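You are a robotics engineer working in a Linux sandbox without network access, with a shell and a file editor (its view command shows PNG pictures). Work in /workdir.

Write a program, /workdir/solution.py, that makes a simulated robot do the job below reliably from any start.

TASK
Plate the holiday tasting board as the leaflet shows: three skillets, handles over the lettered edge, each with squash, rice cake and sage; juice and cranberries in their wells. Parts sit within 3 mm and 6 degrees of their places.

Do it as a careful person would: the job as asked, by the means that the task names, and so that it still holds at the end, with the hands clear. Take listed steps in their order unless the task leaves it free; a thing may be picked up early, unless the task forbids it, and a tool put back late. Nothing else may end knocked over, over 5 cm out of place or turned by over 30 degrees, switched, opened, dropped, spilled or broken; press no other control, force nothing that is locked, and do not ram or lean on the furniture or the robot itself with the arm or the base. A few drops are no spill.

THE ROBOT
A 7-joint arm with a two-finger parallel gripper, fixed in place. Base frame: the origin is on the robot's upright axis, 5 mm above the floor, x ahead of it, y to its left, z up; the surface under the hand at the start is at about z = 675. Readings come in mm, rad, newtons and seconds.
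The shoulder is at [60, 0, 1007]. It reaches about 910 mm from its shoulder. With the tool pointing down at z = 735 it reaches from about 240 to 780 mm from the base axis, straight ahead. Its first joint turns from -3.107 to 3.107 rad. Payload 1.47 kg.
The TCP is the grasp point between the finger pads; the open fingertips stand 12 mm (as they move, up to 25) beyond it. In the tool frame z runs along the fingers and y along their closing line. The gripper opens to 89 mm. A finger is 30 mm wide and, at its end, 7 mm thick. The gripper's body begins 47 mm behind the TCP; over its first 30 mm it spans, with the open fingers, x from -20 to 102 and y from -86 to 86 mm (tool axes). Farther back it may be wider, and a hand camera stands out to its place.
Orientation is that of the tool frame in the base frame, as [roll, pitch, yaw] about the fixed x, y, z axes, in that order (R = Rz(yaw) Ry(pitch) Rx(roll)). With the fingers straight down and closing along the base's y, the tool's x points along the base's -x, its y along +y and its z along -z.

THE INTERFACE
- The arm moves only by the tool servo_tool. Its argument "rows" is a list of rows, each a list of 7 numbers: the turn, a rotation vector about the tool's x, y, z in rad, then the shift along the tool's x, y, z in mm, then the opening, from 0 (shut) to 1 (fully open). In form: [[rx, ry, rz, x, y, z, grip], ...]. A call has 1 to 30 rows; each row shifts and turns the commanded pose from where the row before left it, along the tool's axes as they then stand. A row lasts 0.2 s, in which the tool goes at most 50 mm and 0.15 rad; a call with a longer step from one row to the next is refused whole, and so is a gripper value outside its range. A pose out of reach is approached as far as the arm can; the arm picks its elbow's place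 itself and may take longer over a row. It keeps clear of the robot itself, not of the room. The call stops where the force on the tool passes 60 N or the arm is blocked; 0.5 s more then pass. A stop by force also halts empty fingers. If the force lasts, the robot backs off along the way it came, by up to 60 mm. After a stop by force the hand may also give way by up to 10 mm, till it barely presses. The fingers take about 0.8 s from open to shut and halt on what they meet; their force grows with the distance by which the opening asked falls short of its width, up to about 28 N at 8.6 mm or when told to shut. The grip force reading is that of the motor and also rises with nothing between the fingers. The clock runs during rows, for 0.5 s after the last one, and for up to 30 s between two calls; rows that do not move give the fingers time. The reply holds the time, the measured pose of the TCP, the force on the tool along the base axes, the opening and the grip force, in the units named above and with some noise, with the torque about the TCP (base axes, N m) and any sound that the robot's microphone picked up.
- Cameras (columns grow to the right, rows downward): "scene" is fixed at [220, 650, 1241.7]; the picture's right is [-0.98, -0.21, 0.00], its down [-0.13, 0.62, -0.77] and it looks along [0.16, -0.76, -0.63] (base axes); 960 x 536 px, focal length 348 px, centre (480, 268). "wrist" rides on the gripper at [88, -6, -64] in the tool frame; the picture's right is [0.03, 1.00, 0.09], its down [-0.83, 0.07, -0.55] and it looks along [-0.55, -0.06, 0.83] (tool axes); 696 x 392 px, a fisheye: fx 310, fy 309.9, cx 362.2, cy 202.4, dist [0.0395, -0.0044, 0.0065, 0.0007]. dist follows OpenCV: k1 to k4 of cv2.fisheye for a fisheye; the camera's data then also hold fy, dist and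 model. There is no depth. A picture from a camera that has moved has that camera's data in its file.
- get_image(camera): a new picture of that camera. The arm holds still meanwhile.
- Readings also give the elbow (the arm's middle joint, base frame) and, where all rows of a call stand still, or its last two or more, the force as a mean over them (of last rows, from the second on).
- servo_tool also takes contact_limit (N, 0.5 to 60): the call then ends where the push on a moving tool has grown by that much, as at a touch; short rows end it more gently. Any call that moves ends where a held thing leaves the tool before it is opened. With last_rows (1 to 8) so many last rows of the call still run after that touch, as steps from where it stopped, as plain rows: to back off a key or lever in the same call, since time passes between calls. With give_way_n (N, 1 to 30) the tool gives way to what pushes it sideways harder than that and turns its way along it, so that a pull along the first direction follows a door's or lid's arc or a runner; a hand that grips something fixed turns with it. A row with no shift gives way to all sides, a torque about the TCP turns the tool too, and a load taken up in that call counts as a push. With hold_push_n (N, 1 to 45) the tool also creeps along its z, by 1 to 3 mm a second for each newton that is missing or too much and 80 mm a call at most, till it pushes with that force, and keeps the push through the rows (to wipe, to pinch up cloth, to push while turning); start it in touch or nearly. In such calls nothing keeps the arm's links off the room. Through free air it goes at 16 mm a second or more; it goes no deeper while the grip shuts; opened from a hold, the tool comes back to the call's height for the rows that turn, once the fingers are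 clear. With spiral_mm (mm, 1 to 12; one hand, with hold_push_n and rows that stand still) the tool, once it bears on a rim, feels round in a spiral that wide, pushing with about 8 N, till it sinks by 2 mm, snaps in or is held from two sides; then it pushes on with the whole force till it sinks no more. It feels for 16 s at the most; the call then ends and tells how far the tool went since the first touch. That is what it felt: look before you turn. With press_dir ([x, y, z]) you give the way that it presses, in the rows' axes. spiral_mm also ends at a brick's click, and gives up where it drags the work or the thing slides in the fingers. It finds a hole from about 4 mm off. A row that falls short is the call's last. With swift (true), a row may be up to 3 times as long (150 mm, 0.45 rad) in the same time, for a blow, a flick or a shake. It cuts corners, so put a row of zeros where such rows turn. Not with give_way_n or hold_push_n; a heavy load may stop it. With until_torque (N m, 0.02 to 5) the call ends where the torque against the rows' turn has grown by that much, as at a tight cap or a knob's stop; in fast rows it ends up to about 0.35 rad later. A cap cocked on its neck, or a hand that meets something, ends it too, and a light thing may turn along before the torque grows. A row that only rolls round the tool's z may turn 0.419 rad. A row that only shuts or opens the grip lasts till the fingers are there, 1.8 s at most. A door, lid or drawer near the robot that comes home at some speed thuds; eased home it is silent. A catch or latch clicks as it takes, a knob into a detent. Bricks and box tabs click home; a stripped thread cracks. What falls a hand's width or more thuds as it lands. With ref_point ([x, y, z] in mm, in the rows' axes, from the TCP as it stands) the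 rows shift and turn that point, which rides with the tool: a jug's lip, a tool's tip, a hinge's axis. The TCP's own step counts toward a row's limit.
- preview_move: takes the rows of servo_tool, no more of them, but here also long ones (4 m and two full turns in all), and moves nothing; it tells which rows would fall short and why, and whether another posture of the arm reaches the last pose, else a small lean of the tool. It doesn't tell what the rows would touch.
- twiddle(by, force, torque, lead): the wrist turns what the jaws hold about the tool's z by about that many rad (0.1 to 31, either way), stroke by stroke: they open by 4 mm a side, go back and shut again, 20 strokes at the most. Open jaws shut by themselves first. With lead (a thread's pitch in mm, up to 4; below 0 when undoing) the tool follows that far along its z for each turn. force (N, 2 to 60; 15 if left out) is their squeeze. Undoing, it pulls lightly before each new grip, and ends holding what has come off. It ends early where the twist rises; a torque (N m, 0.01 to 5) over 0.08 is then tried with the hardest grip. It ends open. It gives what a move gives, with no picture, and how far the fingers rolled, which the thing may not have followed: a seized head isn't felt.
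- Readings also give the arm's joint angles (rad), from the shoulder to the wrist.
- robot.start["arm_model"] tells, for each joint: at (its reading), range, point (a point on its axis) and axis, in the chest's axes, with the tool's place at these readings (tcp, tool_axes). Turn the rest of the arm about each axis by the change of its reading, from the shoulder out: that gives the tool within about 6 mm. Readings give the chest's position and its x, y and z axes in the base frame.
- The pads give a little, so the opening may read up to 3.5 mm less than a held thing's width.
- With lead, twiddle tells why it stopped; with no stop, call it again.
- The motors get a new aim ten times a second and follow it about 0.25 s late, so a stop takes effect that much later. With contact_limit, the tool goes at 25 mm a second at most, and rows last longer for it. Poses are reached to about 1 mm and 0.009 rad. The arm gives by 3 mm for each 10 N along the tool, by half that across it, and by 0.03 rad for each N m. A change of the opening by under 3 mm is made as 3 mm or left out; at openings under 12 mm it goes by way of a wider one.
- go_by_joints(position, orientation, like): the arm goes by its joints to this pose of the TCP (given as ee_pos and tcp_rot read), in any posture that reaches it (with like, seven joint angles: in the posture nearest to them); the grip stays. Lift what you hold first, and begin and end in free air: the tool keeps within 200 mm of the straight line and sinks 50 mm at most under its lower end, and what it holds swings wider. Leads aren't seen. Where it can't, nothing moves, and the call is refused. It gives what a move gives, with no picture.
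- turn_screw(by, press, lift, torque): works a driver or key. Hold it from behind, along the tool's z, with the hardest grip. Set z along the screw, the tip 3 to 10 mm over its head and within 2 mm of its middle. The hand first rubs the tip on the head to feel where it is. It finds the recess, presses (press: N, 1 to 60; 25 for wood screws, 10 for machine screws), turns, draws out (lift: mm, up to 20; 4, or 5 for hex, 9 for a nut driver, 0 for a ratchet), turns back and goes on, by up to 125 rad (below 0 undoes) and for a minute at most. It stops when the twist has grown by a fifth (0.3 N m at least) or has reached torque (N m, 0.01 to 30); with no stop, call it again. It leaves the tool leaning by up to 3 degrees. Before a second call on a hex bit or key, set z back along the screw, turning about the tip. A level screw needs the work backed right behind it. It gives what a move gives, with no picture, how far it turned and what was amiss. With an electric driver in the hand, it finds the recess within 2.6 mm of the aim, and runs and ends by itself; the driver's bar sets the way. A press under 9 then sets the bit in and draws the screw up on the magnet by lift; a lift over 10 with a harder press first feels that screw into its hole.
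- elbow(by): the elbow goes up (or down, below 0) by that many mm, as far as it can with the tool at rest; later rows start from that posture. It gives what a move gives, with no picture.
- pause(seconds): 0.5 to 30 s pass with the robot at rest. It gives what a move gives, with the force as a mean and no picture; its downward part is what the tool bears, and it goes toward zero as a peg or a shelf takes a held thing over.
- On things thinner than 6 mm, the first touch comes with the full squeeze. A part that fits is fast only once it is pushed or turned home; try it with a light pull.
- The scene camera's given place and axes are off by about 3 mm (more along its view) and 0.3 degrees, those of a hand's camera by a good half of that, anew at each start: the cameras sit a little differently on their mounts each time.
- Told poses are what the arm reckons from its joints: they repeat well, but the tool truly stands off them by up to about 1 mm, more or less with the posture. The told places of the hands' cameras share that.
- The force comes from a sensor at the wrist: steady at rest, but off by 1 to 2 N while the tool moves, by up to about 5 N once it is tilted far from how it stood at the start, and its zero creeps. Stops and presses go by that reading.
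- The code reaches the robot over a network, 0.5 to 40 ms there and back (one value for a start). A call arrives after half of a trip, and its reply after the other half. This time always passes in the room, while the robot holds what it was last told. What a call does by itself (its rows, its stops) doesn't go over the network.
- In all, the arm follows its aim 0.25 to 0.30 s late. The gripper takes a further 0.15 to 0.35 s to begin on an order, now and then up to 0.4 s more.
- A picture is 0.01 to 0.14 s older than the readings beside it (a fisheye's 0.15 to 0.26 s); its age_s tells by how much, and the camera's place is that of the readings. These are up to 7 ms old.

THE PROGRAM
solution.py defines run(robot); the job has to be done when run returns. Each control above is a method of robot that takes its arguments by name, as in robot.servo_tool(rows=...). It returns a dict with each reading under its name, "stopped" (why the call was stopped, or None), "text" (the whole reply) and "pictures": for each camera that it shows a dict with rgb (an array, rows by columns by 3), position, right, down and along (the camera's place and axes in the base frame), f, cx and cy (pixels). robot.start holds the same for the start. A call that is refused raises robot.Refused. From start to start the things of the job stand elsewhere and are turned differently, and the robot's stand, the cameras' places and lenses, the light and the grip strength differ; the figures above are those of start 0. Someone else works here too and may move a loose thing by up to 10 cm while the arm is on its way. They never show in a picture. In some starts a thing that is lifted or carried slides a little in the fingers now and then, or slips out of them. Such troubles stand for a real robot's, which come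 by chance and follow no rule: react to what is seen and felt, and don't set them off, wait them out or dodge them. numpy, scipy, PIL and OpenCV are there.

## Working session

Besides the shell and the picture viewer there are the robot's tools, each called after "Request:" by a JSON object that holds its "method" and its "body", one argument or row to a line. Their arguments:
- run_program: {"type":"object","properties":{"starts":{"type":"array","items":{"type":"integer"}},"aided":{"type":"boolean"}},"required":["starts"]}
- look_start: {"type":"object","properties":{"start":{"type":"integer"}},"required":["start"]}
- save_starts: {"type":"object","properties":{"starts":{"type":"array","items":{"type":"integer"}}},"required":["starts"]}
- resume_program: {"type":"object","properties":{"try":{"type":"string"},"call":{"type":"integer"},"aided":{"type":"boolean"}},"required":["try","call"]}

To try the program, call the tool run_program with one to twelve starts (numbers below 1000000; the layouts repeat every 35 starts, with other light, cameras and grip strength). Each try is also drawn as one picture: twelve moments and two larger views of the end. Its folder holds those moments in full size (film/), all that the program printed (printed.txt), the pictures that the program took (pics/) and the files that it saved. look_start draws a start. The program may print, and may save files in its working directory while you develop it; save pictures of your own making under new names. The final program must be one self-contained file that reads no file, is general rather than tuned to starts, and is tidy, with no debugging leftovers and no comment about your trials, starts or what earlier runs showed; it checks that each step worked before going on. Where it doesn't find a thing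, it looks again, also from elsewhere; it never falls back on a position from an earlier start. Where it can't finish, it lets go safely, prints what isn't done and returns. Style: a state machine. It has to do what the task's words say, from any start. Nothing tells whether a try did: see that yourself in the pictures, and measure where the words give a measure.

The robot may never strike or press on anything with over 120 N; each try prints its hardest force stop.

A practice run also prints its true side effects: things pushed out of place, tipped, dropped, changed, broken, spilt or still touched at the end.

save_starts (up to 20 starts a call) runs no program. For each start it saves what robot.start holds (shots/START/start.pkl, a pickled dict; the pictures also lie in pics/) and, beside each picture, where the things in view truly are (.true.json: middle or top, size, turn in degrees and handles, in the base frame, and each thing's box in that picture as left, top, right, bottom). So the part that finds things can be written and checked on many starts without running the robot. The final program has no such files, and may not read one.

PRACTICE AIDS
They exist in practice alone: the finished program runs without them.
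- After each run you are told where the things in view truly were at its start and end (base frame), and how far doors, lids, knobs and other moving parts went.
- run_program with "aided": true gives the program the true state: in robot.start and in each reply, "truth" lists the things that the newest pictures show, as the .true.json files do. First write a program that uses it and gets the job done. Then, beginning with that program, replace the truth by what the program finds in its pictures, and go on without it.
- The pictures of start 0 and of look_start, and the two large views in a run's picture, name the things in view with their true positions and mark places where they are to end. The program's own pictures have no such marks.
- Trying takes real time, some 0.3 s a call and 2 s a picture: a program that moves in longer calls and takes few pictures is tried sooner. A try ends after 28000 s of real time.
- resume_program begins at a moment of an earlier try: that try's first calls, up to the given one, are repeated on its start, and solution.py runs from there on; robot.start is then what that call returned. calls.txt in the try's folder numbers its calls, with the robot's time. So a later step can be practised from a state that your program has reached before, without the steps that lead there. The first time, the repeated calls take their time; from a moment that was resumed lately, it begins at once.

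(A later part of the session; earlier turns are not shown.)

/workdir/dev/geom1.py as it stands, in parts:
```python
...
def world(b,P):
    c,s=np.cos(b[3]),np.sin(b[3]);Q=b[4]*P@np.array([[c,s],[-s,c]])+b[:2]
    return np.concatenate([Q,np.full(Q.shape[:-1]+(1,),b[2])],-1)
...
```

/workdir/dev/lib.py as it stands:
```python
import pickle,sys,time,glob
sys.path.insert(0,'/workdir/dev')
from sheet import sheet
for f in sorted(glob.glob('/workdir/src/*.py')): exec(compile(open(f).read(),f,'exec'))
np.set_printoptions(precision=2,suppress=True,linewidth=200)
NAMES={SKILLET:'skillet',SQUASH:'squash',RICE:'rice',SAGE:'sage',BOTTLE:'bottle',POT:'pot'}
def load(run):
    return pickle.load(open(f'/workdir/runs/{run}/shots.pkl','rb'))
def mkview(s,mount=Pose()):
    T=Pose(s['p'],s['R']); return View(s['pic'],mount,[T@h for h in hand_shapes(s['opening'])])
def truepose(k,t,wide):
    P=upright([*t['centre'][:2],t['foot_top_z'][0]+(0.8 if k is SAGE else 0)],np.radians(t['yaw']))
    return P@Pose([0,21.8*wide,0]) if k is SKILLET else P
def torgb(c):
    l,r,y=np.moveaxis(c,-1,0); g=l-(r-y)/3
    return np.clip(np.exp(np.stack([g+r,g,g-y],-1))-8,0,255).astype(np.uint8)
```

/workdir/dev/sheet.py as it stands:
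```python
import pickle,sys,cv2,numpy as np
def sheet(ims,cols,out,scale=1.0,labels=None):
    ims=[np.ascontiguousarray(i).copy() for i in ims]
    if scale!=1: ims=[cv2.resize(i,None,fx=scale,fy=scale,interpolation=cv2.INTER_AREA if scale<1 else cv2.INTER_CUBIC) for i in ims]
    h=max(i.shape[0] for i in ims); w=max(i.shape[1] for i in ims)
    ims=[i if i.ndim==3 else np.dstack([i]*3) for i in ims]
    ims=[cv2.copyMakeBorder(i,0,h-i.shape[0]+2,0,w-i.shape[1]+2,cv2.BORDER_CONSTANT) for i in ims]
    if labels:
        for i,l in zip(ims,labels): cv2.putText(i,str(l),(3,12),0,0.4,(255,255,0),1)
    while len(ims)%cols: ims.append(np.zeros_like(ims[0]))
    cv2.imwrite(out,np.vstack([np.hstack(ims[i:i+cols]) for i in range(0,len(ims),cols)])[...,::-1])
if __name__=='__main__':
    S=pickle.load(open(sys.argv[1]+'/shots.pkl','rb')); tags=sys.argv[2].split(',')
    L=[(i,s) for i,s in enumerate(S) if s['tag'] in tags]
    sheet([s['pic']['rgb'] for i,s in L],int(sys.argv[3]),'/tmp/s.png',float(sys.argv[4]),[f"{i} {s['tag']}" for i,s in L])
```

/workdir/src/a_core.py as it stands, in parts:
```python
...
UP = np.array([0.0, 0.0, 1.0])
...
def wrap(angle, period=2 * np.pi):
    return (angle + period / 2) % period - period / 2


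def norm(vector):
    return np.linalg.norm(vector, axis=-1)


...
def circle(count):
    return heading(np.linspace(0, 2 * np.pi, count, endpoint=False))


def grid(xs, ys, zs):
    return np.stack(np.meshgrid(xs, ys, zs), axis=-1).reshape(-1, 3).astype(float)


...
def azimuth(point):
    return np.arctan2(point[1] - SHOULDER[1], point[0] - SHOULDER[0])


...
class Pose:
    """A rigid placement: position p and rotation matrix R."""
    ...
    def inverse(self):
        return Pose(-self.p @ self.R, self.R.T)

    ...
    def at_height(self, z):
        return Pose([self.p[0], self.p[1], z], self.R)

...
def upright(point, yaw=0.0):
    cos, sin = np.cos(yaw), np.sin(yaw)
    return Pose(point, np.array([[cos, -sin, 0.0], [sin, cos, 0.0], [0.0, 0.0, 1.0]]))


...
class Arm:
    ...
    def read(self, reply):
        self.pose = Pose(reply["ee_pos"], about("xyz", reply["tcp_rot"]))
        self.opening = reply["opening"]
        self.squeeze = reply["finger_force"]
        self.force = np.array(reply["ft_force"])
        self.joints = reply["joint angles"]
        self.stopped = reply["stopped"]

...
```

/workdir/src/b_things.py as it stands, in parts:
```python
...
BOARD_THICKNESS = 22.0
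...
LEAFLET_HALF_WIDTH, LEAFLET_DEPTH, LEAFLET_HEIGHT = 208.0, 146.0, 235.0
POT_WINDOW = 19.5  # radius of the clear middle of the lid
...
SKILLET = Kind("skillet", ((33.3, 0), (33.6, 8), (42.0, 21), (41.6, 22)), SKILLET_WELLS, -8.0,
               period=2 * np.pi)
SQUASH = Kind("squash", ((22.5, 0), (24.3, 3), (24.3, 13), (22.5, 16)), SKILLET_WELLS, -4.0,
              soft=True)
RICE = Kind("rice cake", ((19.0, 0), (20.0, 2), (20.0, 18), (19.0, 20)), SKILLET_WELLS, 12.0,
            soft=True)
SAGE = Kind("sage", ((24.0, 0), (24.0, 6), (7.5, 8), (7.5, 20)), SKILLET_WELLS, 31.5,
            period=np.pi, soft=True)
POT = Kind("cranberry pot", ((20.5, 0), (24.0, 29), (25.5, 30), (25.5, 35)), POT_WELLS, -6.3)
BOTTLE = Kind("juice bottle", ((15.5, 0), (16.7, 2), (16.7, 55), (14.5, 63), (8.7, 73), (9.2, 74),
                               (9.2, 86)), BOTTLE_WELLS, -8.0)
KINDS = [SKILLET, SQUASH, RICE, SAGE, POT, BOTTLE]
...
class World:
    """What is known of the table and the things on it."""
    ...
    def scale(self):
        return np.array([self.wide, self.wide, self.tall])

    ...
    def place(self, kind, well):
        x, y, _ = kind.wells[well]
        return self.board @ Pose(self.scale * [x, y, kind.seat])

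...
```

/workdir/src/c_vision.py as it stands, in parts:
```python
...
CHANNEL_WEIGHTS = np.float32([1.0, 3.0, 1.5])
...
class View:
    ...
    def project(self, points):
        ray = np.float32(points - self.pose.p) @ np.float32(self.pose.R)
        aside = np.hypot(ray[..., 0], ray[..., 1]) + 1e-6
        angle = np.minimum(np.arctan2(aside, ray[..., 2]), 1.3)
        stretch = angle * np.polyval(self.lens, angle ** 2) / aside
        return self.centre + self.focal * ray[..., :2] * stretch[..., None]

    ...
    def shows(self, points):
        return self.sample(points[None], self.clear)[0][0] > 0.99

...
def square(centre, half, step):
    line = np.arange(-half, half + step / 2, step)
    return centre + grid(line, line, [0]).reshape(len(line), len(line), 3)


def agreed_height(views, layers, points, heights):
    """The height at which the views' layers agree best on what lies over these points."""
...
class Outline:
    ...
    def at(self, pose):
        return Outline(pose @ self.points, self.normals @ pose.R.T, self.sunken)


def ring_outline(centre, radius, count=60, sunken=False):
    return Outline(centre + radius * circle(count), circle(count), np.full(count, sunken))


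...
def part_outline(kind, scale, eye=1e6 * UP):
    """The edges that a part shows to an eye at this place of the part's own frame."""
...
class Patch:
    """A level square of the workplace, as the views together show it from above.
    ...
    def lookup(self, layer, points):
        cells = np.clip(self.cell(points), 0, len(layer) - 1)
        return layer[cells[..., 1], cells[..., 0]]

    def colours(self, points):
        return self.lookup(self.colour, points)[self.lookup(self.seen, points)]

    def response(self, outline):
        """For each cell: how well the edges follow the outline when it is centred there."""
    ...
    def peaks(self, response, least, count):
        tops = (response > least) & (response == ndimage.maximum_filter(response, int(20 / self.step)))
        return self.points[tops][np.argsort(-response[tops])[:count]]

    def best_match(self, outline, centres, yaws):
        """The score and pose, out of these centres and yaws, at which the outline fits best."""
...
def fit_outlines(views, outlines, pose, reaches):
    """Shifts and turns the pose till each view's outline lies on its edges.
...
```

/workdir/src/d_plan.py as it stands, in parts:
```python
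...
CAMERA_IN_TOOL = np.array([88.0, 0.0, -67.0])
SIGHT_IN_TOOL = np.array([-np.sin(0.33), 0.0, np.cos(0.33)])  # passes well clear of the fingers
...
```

View /tmp/s.png

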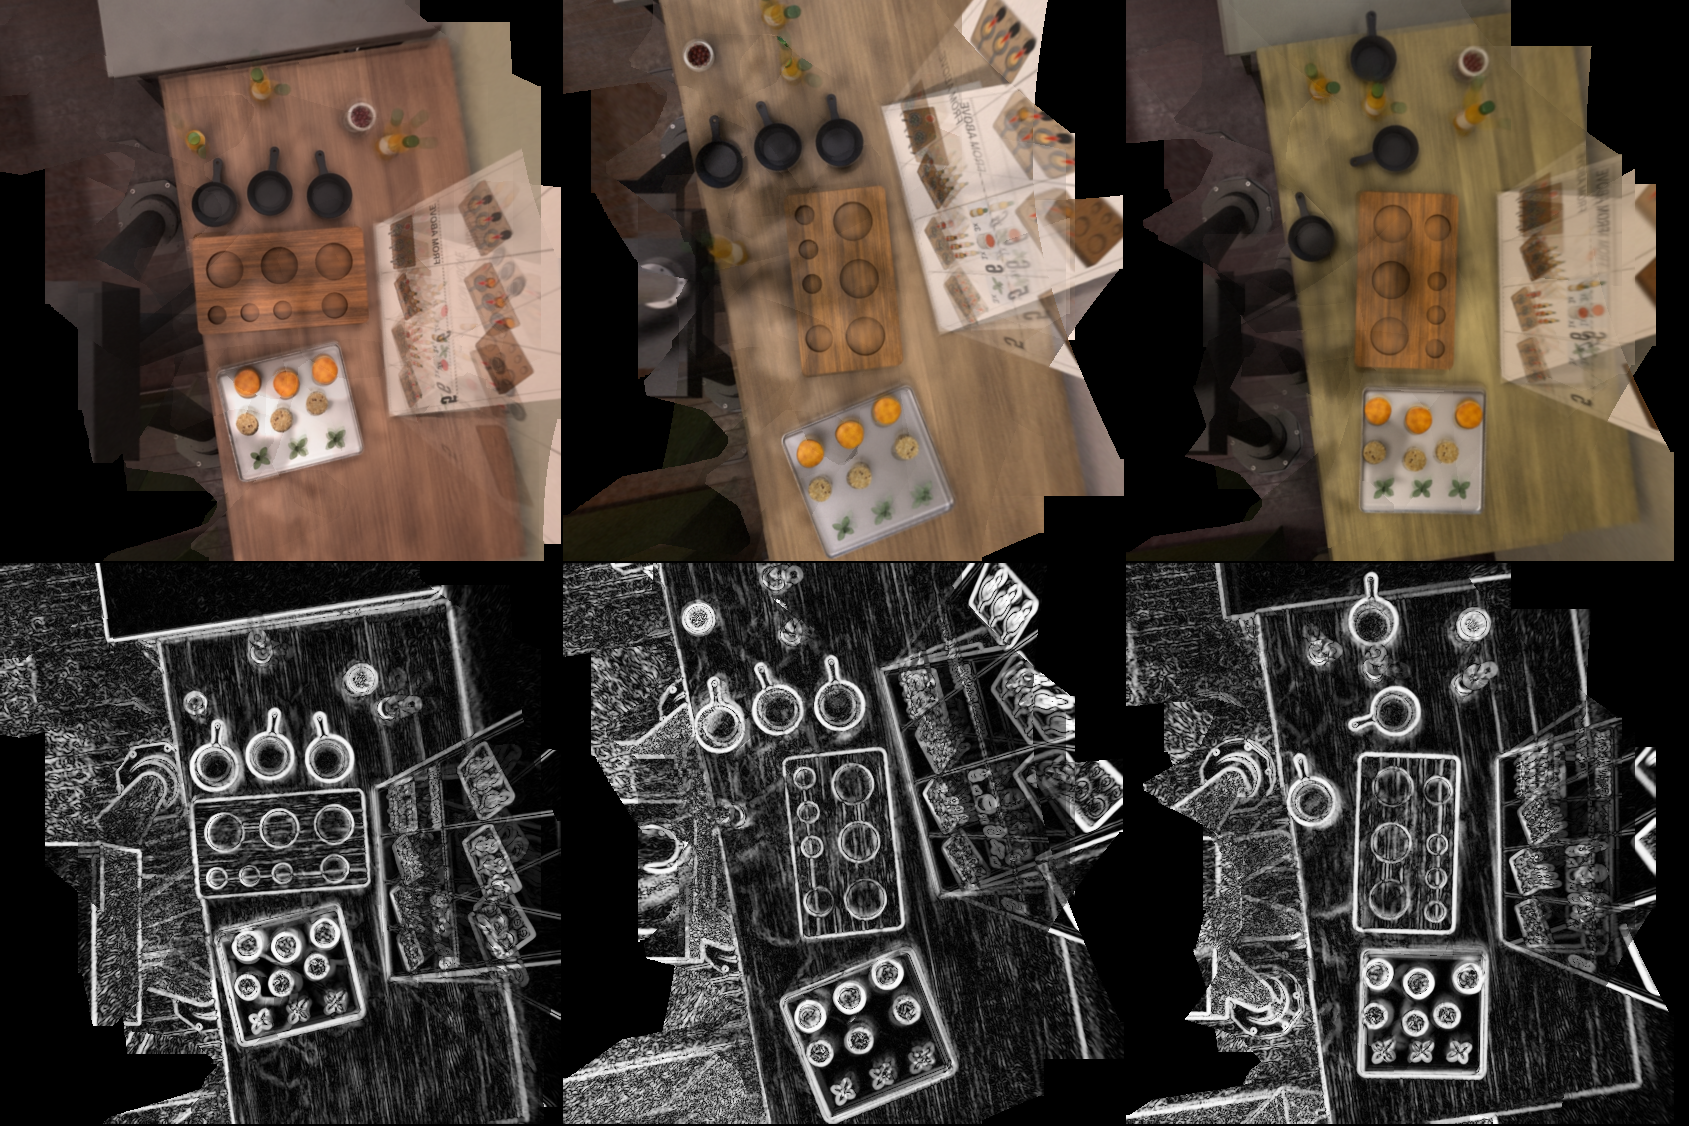

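View /tmp/m.png

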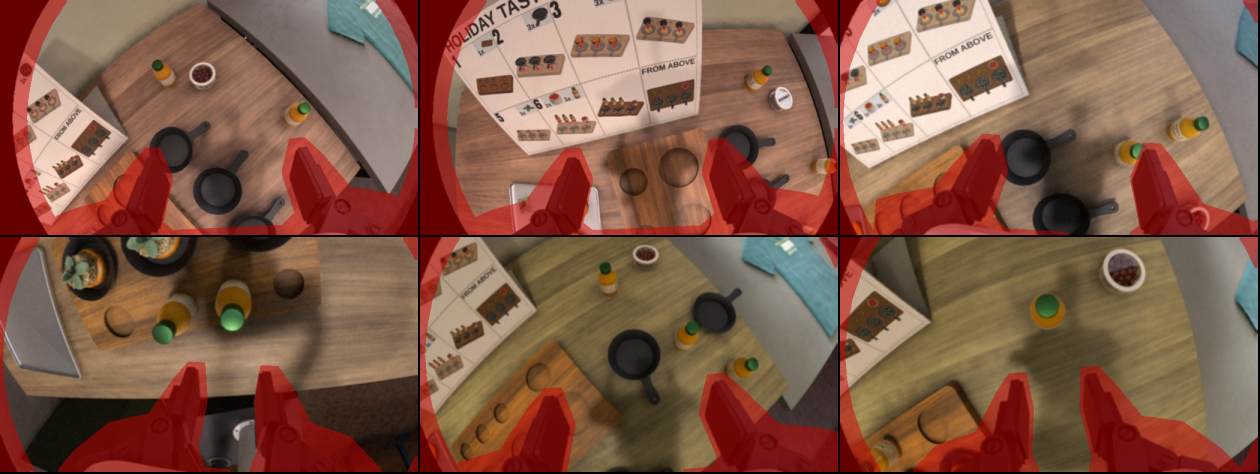

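```bash
cd /workdir && cat >> src/c_vision.py <<'EOF'


def whiteness(colour):
    return colour @ np.float32([1, -3, -3])


def find_leaflet(views, world):
    """Its lower edge: a line of its width beyond the board, with paper behind it and wood before."""
    centre = world.board.at_height(world.table).p
    patch = Patch(views, centre + 5 * UP, 560, 4.0)
    white = whiteness(patch.colour)
    points = square(0 * UP, 500, 4.0)[:, 140:215]
    width = round(2 * LEAFLET_HALF_WIDTH * world.wide / 4)
    kernel = np.r_[-np.ones(12), np.ones(width), -np.ones(12)] / width
    matches = []
    for yaw in azimuth(centre) + np.radians(np.arange(-75, 76, 1.5)):
        turned = upright(centre, yaw) @ points
        values = np.where(patch.lookup(patch.seen, turned), patch.lookup(white, turned), np.nan)
        steps = np.nan_to_num(np.tanh(np.maximum(values[:, 4:] - values[:, :-4], 0) / 0.6))
        scores = ndimage.correlate1d(steps, kernel, axis=0, mode="constant")
        matches.append((scores.max(), upright(turned[:, 2:-2].reshape(-1, 3)[scores.argmax()], yaw)))
    return max(matches, key=lambda match: match[0])


def looks_like(kind, patch, pose, wide):
    """Whether the colours at this pose, and round it, are those of such a part."""
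    def colours(points):
        return patch.lookup(patch.colour, pose @ (wide * points))

    if kind is SAGE:
        inside = np.vstack([radius * circle(4) for radius in (10, 12, 14, 16)])
    elif kind is POT:
        inside = (POT_WINDOW + kind.radius) / 2 * circle(24)
    else:
        inside = np.vstack([share * kind.profile[-1][0] * circle(16) for share in (0.3, 0.55, 0.75)])
    colour = np.median(colours(inside), axis=0)
    light, red, yellow = colour
    contrast = colour - colours((kind.radius + 7) * circle(32))
    if kind is SKILLET:
        return abs(red) < 0.18 and yellow < 0.16 and np.percentile(contrast[:, 0], 35) < -0.25
    if kind is SQUASH:
        return red > 0.22 and yellow > 0.38 and np.median(contrast @ [0, 1, 1]) > 0.25
    if kind is RICE:
        return 0.03 < red < 0.38 and 0.15 < yellow < 0.8 and np.median(norm(contrast * CHANNEL_WEIGHTS)) > 0.15
    if kind is SAGE:
        return -0.3 < red < 0.07 and yellow > 0.08 and np.median(contrast @ [0, -2, 1]) > 0.1
    if kind is POT:
        return red < 0.25 and yellow < 0.3 and np.median(whiteness(contrast)) > 0.2
    return red < -0.2 and yellow > 0.15 and np.median(contrast[:, 1]) < -0.2


def find_parts(views, kind, scale, foot, half, step):
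    """Parts of this kind that stand near the point foot and as high: (score, pose), best first."""
    outline = part_outline(kind, scale)
    face = outline.points[:, 2].mean()
    patch = Patch(views, foot + face * UP, half, step)
    if kind is SAGE:
        shapes = [outline.at(upright(0 * UP, yaw)) for yaw in np.radians(np.arange(0, 180, 10))]
    else:
        shapes = [ring_outline(0 * UP, kind.radius * scale[0]) if kind is SKILLET else outline]
    yaws = np.arange(0, kind.period or 0.01, np.radians(2))
    found = []
    for point in patch.peaks(np.max([patch.response(shape) for shape in shapes], axis=0), 0.4, 60):
        score, pose = patch.best_match(outline, square(point, step, step).reshape(-1, 3), yaws)
        if looks_like(kind, patch, pose, scale[0]):
            found.append((score, pose.at_height(foot[2])))
    return sorted(found, key=lambda match: -match[0])


def measure_part(view, kind, scale, pose):
    """The exact pose of a part that is roughly at this one, and how well its outline fits."""
    fits = []
    for turn in (0, np.pi / 2) if kind is SAGE else (0,):
        guess = pose @ upright(0 * UP, turn)
        outline = part_outline(kind, scale, guess.inverse() @ view.pose.p)
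        fits.append(fit_outlines([view], [outline], guess, (3.5, 2.0, 1.5)))
    return max(fits, key=lambda fit: fit[1])


def measure_tall(views, board, wide):
    """The height factor of the things, from how far the bottles' caps stand over the board."""
    def bottles(tall):
        return find_parts(views, BOTTLE, np.array([wide, wide, tall]),
                          board.p - BOARD_THICKNESS * tall * UP, 700, 2.0)[:3]

    found = max((bottles(tall) for tall in np.arange(0.85, 1.2, 0.06)),
                key=lambda matches: sum(score for score, _ in matches))
    if not found:
        return None
    cap_over_board = (BOTTLE.profile[-2][1] + BOTTLE.height) / 2 - BOARD_THICKNESS
    height = agreed_height(views, [view.cap_green for view in views],
                           np.vstack([square(pose.p, 24, 1.0) for _, pose in found]),
                           board.p[2] + cap_over_board * np.arange(0.78, 1.25, 0.004))
    return (height - board.p[2]) / cap_over_board
EOF
python - <<'EOF'
p='/workdir/src/c_vision.py'; s=open(p).read()
s=s.replace('''    def colours(self, points):
        return self.lookup(self.colour, points)[self.lookup(self.seen, points)]

''','')
open(p,'w').write(s)
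EOF
cat > dev/t2.py <<'EOF'
from lib import *
ims=[]
for run in ('010_start1','011_start5','011_start7'):
    S=load(run); T=S[0]['truth']; b=T[0]
    p,yaw,wide,mp,mR=pickle.load(open(f'/tmp/{run}.cal','rb')); mount=Pose(mp,mR); W=World(); W.board=upright(p,yaw); W.wide=wide
    V=[mkview(s,mount) for s in S if s['tag'] in('survey','board')]
    t=time.time(); W.tall=measure_tall(V,W.board,wide); W.table=p[2]-22*W.tall; print(run,'tall',W.tall*86,T[2]['size'],T[2]['foot_top_z'],W.table,round(time.time()-t,1))
    sc,W.leaflet=find_leaflet(V,W); print(' leaflet',sc,W.leaflet.p,W.leaflet.yaw)
    for k in KINDS:
        t=time.time(); F=find_parts(V,k,W.scale,W.board.at_height(W.table+k.soft*3.3*W.tall).p,700,2.0)
        tp=[truepose(k,x,wide) for x in T if NAMES[k] in x['name']]
        print(' ',k.name,round(time.time()-t,1),[(round(float(s),2),round(min([norm((q.p-x.p)[:2]) for x in tp] or [0]))) for s,q in F])
    v=max(V,key=lambda v:v.shows(W.leaflet@(grid([0,70,140],[-200,0,200],[0])@np.array([[1,0,1.6],[0,1,0],[0,0,0]])*W.scale)).sum()); im=torgb(v.colour)
    for q in v.project(W.leaflet@(np.vstack([grid([0,146],np.linspace(-208,208,30),[0]),grid(np.linspace(0,146,20),[-208,208],[0])])@np.array([[1,0,235/146],[0,1,0],[0,0,0]])*W.scale)): cv2.circle(im,q.astype(int),2,(0,0,255),-1)
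    ims.append(im)
    for s in S:
        if s['tag'] in('look','check') and '011' in run:
            k=[k for k in KINDS if k.name==s['kind']][0]; v=mkview(s,mount)
            tp=[truepose(k,x,wide) for x in s['truth'] if NAMES[k] in x['name']]
            aim=Pose(s['p'],s['R'])@(CAMERA_IN_TOOL+190*SIGHT_IN_TOOL); q=min(tp,key=lambda q:norm((q.p-aim)[:2]))
            z=W.table+k.soft*3.3*W.tall if s['tag']=='look' else W.place(k,0).p[2]
            F=find_parts([v],k,W.scale,q.at_height(z).p,130,1.0); F.sort(key=lambda f:norm(f[1].p-q.p))
            if not F: print('  ',s['tag'],k.name,'NONE'); continue
            m,share=measure_part(v,k,W.scale,F[0][1])
            print('  ',s['tag'],k.name,[(round(float(s),2),round(min(norm((f.p-x.p)[:2]) for x in tp))) for s,f in F],m.p-q.p,round(np.degrees(wrap(m.yaw-q.yaw,k.period)),1) if k.period else '',round(share,2))
sheet(ims,3,'/tmp/s.png',0.8)
EOF
python dev/t2.py
```

```text
010_start1 tall 80.49600000000001 [36.0, 36.0, 79.0] [664.0, 743.0] 663.319397280799 2.3
 leaflet 0.88220805 [658.   -83.02 663.32] -0.06836218681099893
  skillet 0.5 [(0.93, 1), (0.92, 1), (0.9, 0)]
  squash 0.5 [(0.97, 1), (0.96, 1), (0.96, 0)]
  rice cake 0.5 [(0.89, 2), (0.85, 2), (0.84, 2), (0.71, 578), (0.43, 538)]
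  sage 1.1 [(0.86, 1), (0.84, 2), (0.84, 1)]
  cranberry pot 0.4 [(0.92, 0)]
  juice bottle 0.3 [(0.93, 1), (0.89, 1), (0.83, 2)]
011_start5 tall 95.28800000000001 [38.0, 38.0, 95.0] [799.0, 893.0] 798.1854703369621 2.2
 leaflet 0.9712012 [ 674.   -125.36  798.19] -0.2492002276582713
  skillet 0.5 [(0.9, 0), (0.89, 1), (0.87, 1)]
  squash 0.5 [(0.96, 1), (0.96, 2), (0.96, 3)]
  rice cake 0.5 [(0.84, 1), (0.79, 3), (0.77, 1), (0.5, 382), (0.44, 512), (0.43, 445), (0.42, 914), (0.41, 189)]
  sage 1.1 [(0.81, 1), (0.75, 2), (0.64, 3)]
  cranberry pot 0.5 [(0.97, 0)]
  juice bottle 0.3 [(0.91, 3), (0.88, 0), (0.87, 2)]
   look skillet [(0.88, 1), (0.56, 2)] [-0.32 -1.02  0.19] -0.4 0.85
   check skillet [(0.92, 0)] [ 0.77 -0.11 -0.3 ] 0.1 0.91
   look skillet [(0.88, 1)] [-0.34 -0.2   0.19] 0.3 0.88
   check skillet [(0.92, 1)] [ 0.97 -0.85 -0.3 ] 0.1 0.93
   look skillet [(0.86, 0)] [ 0.23 -1.03  0.19] -0.6 0.86
   check skillet [(0.9, 0), (0.67, 0)] [ 0.95 -0.27 -0.3 ] -0.0 0.91
   look squash [(0.98, 1), (0.66, 2)] [ 0.4  -0.9  -0.16]  0.87
   check squash [(0.96, 0)] [-0.22 -0.57  0.13]  0.65
   look squash [(0.98, 1), (0.73, 1)] [-0.43 -1.28 -0.16]  0.85
   check squash [(0.95, 1), (0.62, 2)] [-0.4  -0.69  0.13]  0.75
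   look squash [(0.96, 1), (0.42, 107)] [-0.8  -1.93 -0.16]  0.73
   check squash [(0.95, 1), (0.63, 0)] [-0.79 -1.18  0.13]  0.8
   look rice cake [(0.78, 1)] [ 0.48 -1.26 -0.16]  0.83
   check rice cake [(0.78, 1)] [-0.65 -0.89 -0.14]  1.0
   look rice cake [(0.81, 1)] [ 0.02 -1.17 -0.16]  0.98
   check rice cake [(0.79, 1), (0.65, 18), (0.5, 3)] [-0.12 -0.83 -0.14]  0.97
   look rice cake [(0.86, 0)] [ 0.38 -0.56 -0.16]  0.98
   look rice cake [(0.87, 1)] [ 0.77 -0.71 -0.16]  0.97
   check rice cake [(0.72, 2), (0.6, 68), (0.57, 24), (0.49, 2)] [-0.62 -0.25 -0.14]  0.95
   look sage [(0.8, 1)] [ 0.77 -0.83  0.04] 0.5 0.93
   check sage [(0.84, 1)] [-1.01 -0.99 -0.34] 0.4 0.91
   look sage [(0.95, 1)] [ 0.39 -0.59  0.04] 0.7 1.0
   check sage [(0.85, 1)] [-0.28 -1.33 -0.34] 0.4 0.9
   look sage [(0.94, 1)] [-0.78 -0.84  0.04] 0.6 1.0
   check sage [(0.83, 1)] [-0.71 -0.33 -0.34] 0.6 0.91
   look juice bottle [(0.92, 0)] [-0.59 -0.55 -0.81]  0.88
   check juice bottle [(0.97, 1)] [-0.91 -0.39 -0.3 ]  0.85
   look juice bottle [(0.96, 1), (0.96, 0)] [ 0.53 -0.06 -0.81]  0.88
   check juice bottle [(0.96, 0), (0.96, 1)] [-0.85 -0.21 -0.3 ]  0.83
   look juice bottle [(0.96, 1)] [-1.09 -1.06 -0.81]  0.88
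   look juice bottle [(0.96, 1)] [ 0.19 -0.77 -0.81]  0.88
   check juice bottle [(0.96, 0), (0.97, 1), (0.47, 11)] [-0.23 -0.03 -0.3 ]  0.83
011_start7 tall 78.77600000000007 [37.0, 37.0, 77.0] [751.0, 828.0] 749.7284188462866 2.1
 leaflet 0.84195894 [774.47 -98.11 749.73] 0.008613172018287152
  skillet 0.5 [(0.91, 1), (0.89, 0), (0.86, 2), (0.33, 409), (0.33, 159)]
  squash 0.4 [(0.98, 0), (0.97, 2), (0.96, 2), (0.66, 85), (0.58, 80), (0.58, 85), (0.42, 417)]
  rice cake 0.4 [(0.89, 1), (0.88, 1), (0.85, 2), (0.5, 209)]
  sage 1.0 [(0.86, 0), (0.85, 1), (0.81, 1)]
  cranberry pot 0.4 [(0.92, 0)]
  juice bottle 0.3 [(0.91, 1), (0.84, 2), (0.82, 4)]
   look skillet [(0.9, 1)] [-0.54  0.29 -1.27] -0.2 0.94
   check skillet [(0.91, 1)] [-1.03 -0.6  -1.45] 0.3 0.95
   look skillet [(0.91, 1)] [ 0.35  0.03 -1.27] -0.4 0.97
   check skillet [(0.92, 1), (0.76, 1)] [ 0.3  -0.66 -1.45] -0.2 0.92
   look skillet [(0.92, 1)] [-0.63  0.37 -1.27] 0.5 0.95
   check skillet [(0.91, 1), (0.76, 0)] [-0.43 -0.2  -1.45] -0.1 0.95
   look squash [(0.97, 2), (0.56, 84)] [-2.18 -0.32 -2.25]  0.73
   check squash [(0.97, 1)] [-1.21 -0.09 -0.78]  0.75
   look squash [(0.98, 1), (0.57, 82)] [-1.3  -0.64 -2.25]  0.88
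   check squash [(0.96, 1), (0.74, 3)] [-1.01 -0.4  -0.78]  0.78
   look squash [(0.99, 1)] [-1.72 -0.56 -2.25]  0.8
   check squash [(0.97, 1), (0.76, 1)] [-1.26  0.24 -0.78]  0.75
   look rice cake [(0.8, 0)] [-1.36 -0.36 -2.25]  0.9
   check rice cake [(0.83, 1)] [-0.66  0.16 -1.13]  0.95
   look rice cake [(0.89, 1)] [-1.22 -0.72 -2.25]  0.93
   check rice cake [(0.86, 0), (0.61, 17), (0.63, 1)] [-1.13 -0.14 -1.13]  0.98
   look rice cake [(0.89, 1)] [-1.02  0.79 -2.25]  0.95
   check rice cake [(0.89, 1), (0.61, 21), (0.62, 1)] [-0.51 -0.23 -1.13]  1.0
   look sage [(0.83, 0)] [-0.27 -0.   -2.05] 0.2 0.95
   check sage [(0.86, 1)] [-0.63 -0.23 -0.07] 0.2 0.78
   look sage [(0.86, 0)] [ 0.49 -0.09 -2.05] 0.4 0.95
   check sage [(0.87, 0), (0.7, 1)] [-0.4   0.14 -0.07] 0.1 0.89
   look sage [(0.89, 1)] [-0.25 -0.76 -2.05] 0.5 0.96
   check sage [(0.87, 1), (0.71, 0)] [-0.82 -0.15 -0.07] -0.1 0.89
   look juice bottle [(0.97, 1)] [-0.04 -0.8  -1.27]  0.85
   check juice bottle [(0.95, 1)] [-1.68 -0.22 -1.45]  1.0
   look juice bottle [(0.99, 1)] [-0.75  0.07 -1.27]  1.0
   check juice bottle [(0.96, 0), (0.97, 0)] [-1.23  0.11 -1.45]  1.0
   look juice bottle [(0.96, 0)] [-0.76  0.14 -1.27]  0.92
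   check juice bottle [(0.97, 1), (0.98, 0), (0.46, 4)] [-0.91 -0.38 -1.45]  0.98
```

View /tmp/s.png

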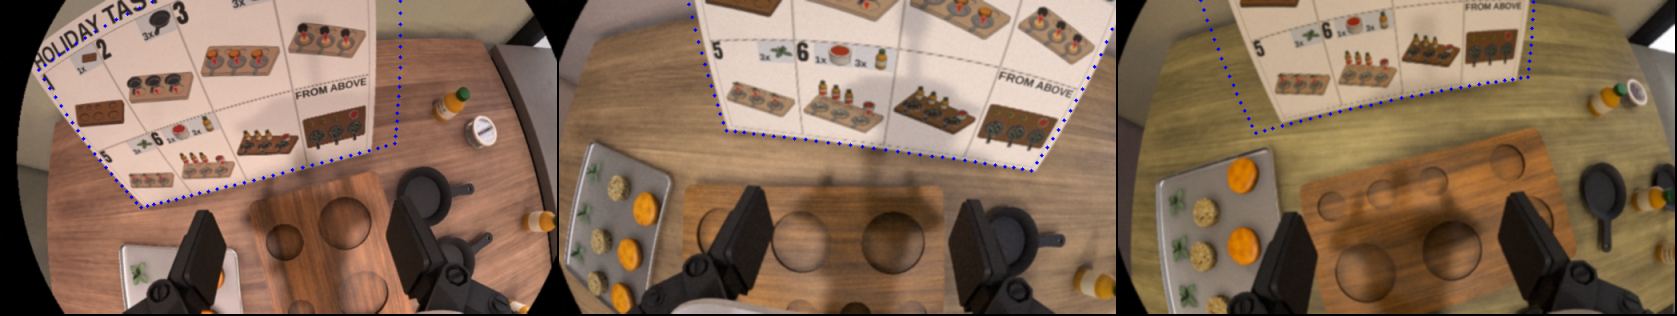

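```bash
cd /workdir
grep -h -E "^(rice|sage|squash)|SLID|STOP" runs/011_start5/printed.txt runs/011_start7/printed.txt | cut -c1-150; sed -n '150,175p' runs/011_start5/calls.txt | cut -c1-200
```

```text
   SLID [ 1.  -0.3  8.9] 0 5 19.6 16.2 [ 552. -122.  821.]
   SLID [ 0.3 -0.7  3.6] 0 2 19.6 16.2 [575. 107. 826.]
squash 0 r 529 cost 0.1 [-0.12  0.    0.  ] True [-0.1 -0.3 -0.1] w/s 48.3 2.3 2.4 | [ 0.1 -0.2 -0.4] [ 0.2 -0.1 -0.4] [ 0.3 -0.2 -0.1] [ 0.4 -0.1  2.
squash 1 r 574 cost 0.1 [-0.07  0.    0.  ] True [-0.5 -0.2  0. ] w/s 48.3 2.0 3.9 | [ 0.1 -0.5 -0.4] [ 0.6 -0.3 -0.7] [-0.4  0.5 -0. ] [-0.4  0.2  3.
squash 2 r 617 cost 0.0 [-0.03  0.    0.  ] True [0.5 0.2 0.3] w/s 47.9 2.1 3.7 | [0.2 0.4 0.1] [ 0.4  0.3 -0.5] [ 0.1 -0.3  1.1] [0.7 0.6 2.5] True =
rice cake 0 r 594 cost 0.1 [-0.84  0.    0.  ] True [-0.6 -0.4  0.2] w/s 37.2 0.7 2.5 | [-0.8 -0.3  0.6] [-0.7 -0.6  0.7] [ 0.1  0.5 -0.3] [ 0.7  0.5 
rice cake 1 r 638 cost 0.1 [-0.29  0.    0.  ] True [ 0.6  0.3 -0.3] w/s 36.2 0.1 2.5 | [-0.6 -0.1  1. ] [0.1 0.  0.4] [0.1 0.  0.6] [ 0.5 -0.1 -0.1] 
rice cake 2 r 684 cost 0.6 [-0.19  0.12 -0.  ] True [-0.1 -0.2 -0.3] w/s 33.7 1.7 10.8    LIFT STOP stopped in row 2: the held thing left the tool; th
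   SLID [ 114.1 -208.    63.9] 9 0 41.6 0.0 [660. 330. 802.]
rice cake 2 r 684 cost 0.6 [-0.19  0.12 -0.  ] True [ 0.7 -0.5  0.3] w/s 37.2 1.6 3.2 | [-0.3 -0.1  0.3] [ 0.1  0.  -0.2] [0.2 0.  0.1] [ 0.2  0.1 -0.
sage 0 r 687 cost 1.2 [-1.28  0.    0.  ] True [-0.4  0.3  0.4] w/s 10.3 2.6 2.6 | [-0.9  0.  -1.5] [-1.  -0.2 -1.5] [0.4 0.2 0.6] [ 0.3 -0.2 -0.6] Fa
sage 1 r 724 cost 2.9 [-1.03  0.36  0.  ] True [0.3 0.5 0. ] w/s 10.3 2.1 9.0 | [ 0.4  0.2 -0.7] [ 0.9  0.6 -0.3] [ 0.1 -0.7 -0.2] [-0.8  0.1 -1.5] Fa
sage 2 r 770 cost 4.7 [-0.79  0.48 -0.  ] True [-0.7  0.   0.4] w/s 10.3 2.3 8.6 | [-0.3 -0.4 -0.1] [-0.4 -0.2  0.5] [-0.3 -0.3 -0.5] [ 0.6 -0.5 -0.3]
juice bottle 2 r 632 cost 0.1 [0. 0. 0.] True [ 0.4 -0.2  0.3] w/s 19.1 0 16.4    LIFT STOP stopped in row 5: the held thing left the tool; the comman
   SLID [272.7 295.5  32.6] -7 0 12.8 0.1 [ 395. -535.  799.]
   SLID [ 0.4 -0.7  3.5] -4 1 21.6 16.4 [ 454. -137.  827.]
   SLID [-3.  -0.   7.1] 0 3 19.2 25.3 [545.  -9. 772.]
squash 0 r 484 cost 0.0 [-0.07  0.    0.  ] True [ 0.  -0.1 -0.5] w/s 48.3 3.5 3.5 | [ 0.4  0.1 -0.6] [ 0.8 -0.3 -0.5] [-0.6  0.4  0.5] [-0.5  0.6  2.
squash 1 r 568 cost 0.1 [-0.15  0.    0.  ] True [0.3 0.1 0.4] w/s 48.3 3.2 3.2 | [-0.2  0.4 -0. ] [0.4 0.4 0.1] [-0.5 -0.1 -0. ] [-0.2 -0.1  2.2] Tru
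squash 2 r 664 cost 0.1 [-0.26  0.    0.  ] True [-0.5 -0.1  0.1] w/s 47.9 1.9 2.5 | [ 0.6 -0.5 -0.4] [ 0.6 -0.6 -0.6] [0.4 0.6 0.6] [-0.7 -0.   2.8] 
rice cake 0 r 508 cost 0.0 [-0.42  0.    0.  ] True [ 0.2 -0.3 -0.8] w/s 36.9 1.4 2.2 | [ 0.6 -0.1  0.7] [ 0.6 -0.  -0.8] [ 0.4 -0.2  0.3] [ 0.4 -0.  
rice cake 1 r 589 cost 0.1 [-0.19  0.    0.  ] True [ 0.5 -0.1 -0.2] w/s 36.9 1.0 2.4 | [ 0.2 -0.3 -0.5] [-0.2 -0.1 -1.1] [-0.1 -0.   0.3] [-0.1 -0.3 
rice cake 2 r 642 cost 0.1 [-0.41  0.    0.  ] True [ 0.7 -0.6 -0.7] w/s 36.9 1.1 1.7 | [-0.8 -0.1 -0.9] [-0.6 -0.   0.1] [ 0.4  0.7 -0.2] [ 0.7  0.7 
sage 0 r 562 cost 0.2 [-0.63  0.    0.  ] True [0.1 0.4 0.6] w/s 10.2 3.2 3.2 | [ 0.7  0.2 -0.6] [ 0.5 -0.1 -1. ] [ 0.5 -0.2  0.2] [0.8 0.1 0.5] False
sage 1 r 629 cost 0.2 [-0.43  0.    0.  ] True [-0.1 -0.1  0.2] w/s 10.2 2.3 5.3 | [ 0.5 -0.   0.9] [ 0.2 -0.1  0.9] [ 0.2 -0.1 -0.4] [ 0.3  0.3 -0.2]
sage 2 r 698 cost 0.8 [-0.24  0.12 -0.  ] True [ 0.3  0.6 -0.1] w/s 10.2 2.3 12.9 | [ 1.  -0.4  0.1] [-0.2  0.   0.1] [0.9 0.3 0.3] [ 0.6  0.1 -0.4] F
150 179.3 s get_image
151 180.8 s servo_tool
152 181.6 s servo_tool
153 183.1 s servo_tool
154 184.4 s servo_tool
155 185.5 s servo_tool
156 185.6 s preview_move
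157 187.1 s servo_tool
158 187.1 s get_image
159 187.2 s preview_move
160 190.4 s servo_tool
161 190.4 s get_image
162 191.7 s servo_tool
163 193.7 s servo_tool
164 195.7 s servo_tool
165 197.2 s servo_tool
166 198.3 s servo_tool
167 199.8 s servo_tool
168 199.8 s get_image
169 204.2 s servo_tool
170 204.2 s get_image
171 205.6 s servo_tool
172 206.3 s servo_tool
173 208.2 s servo_tool
174 209.4 s servo_tool
175 210.5 s servo_tool
```

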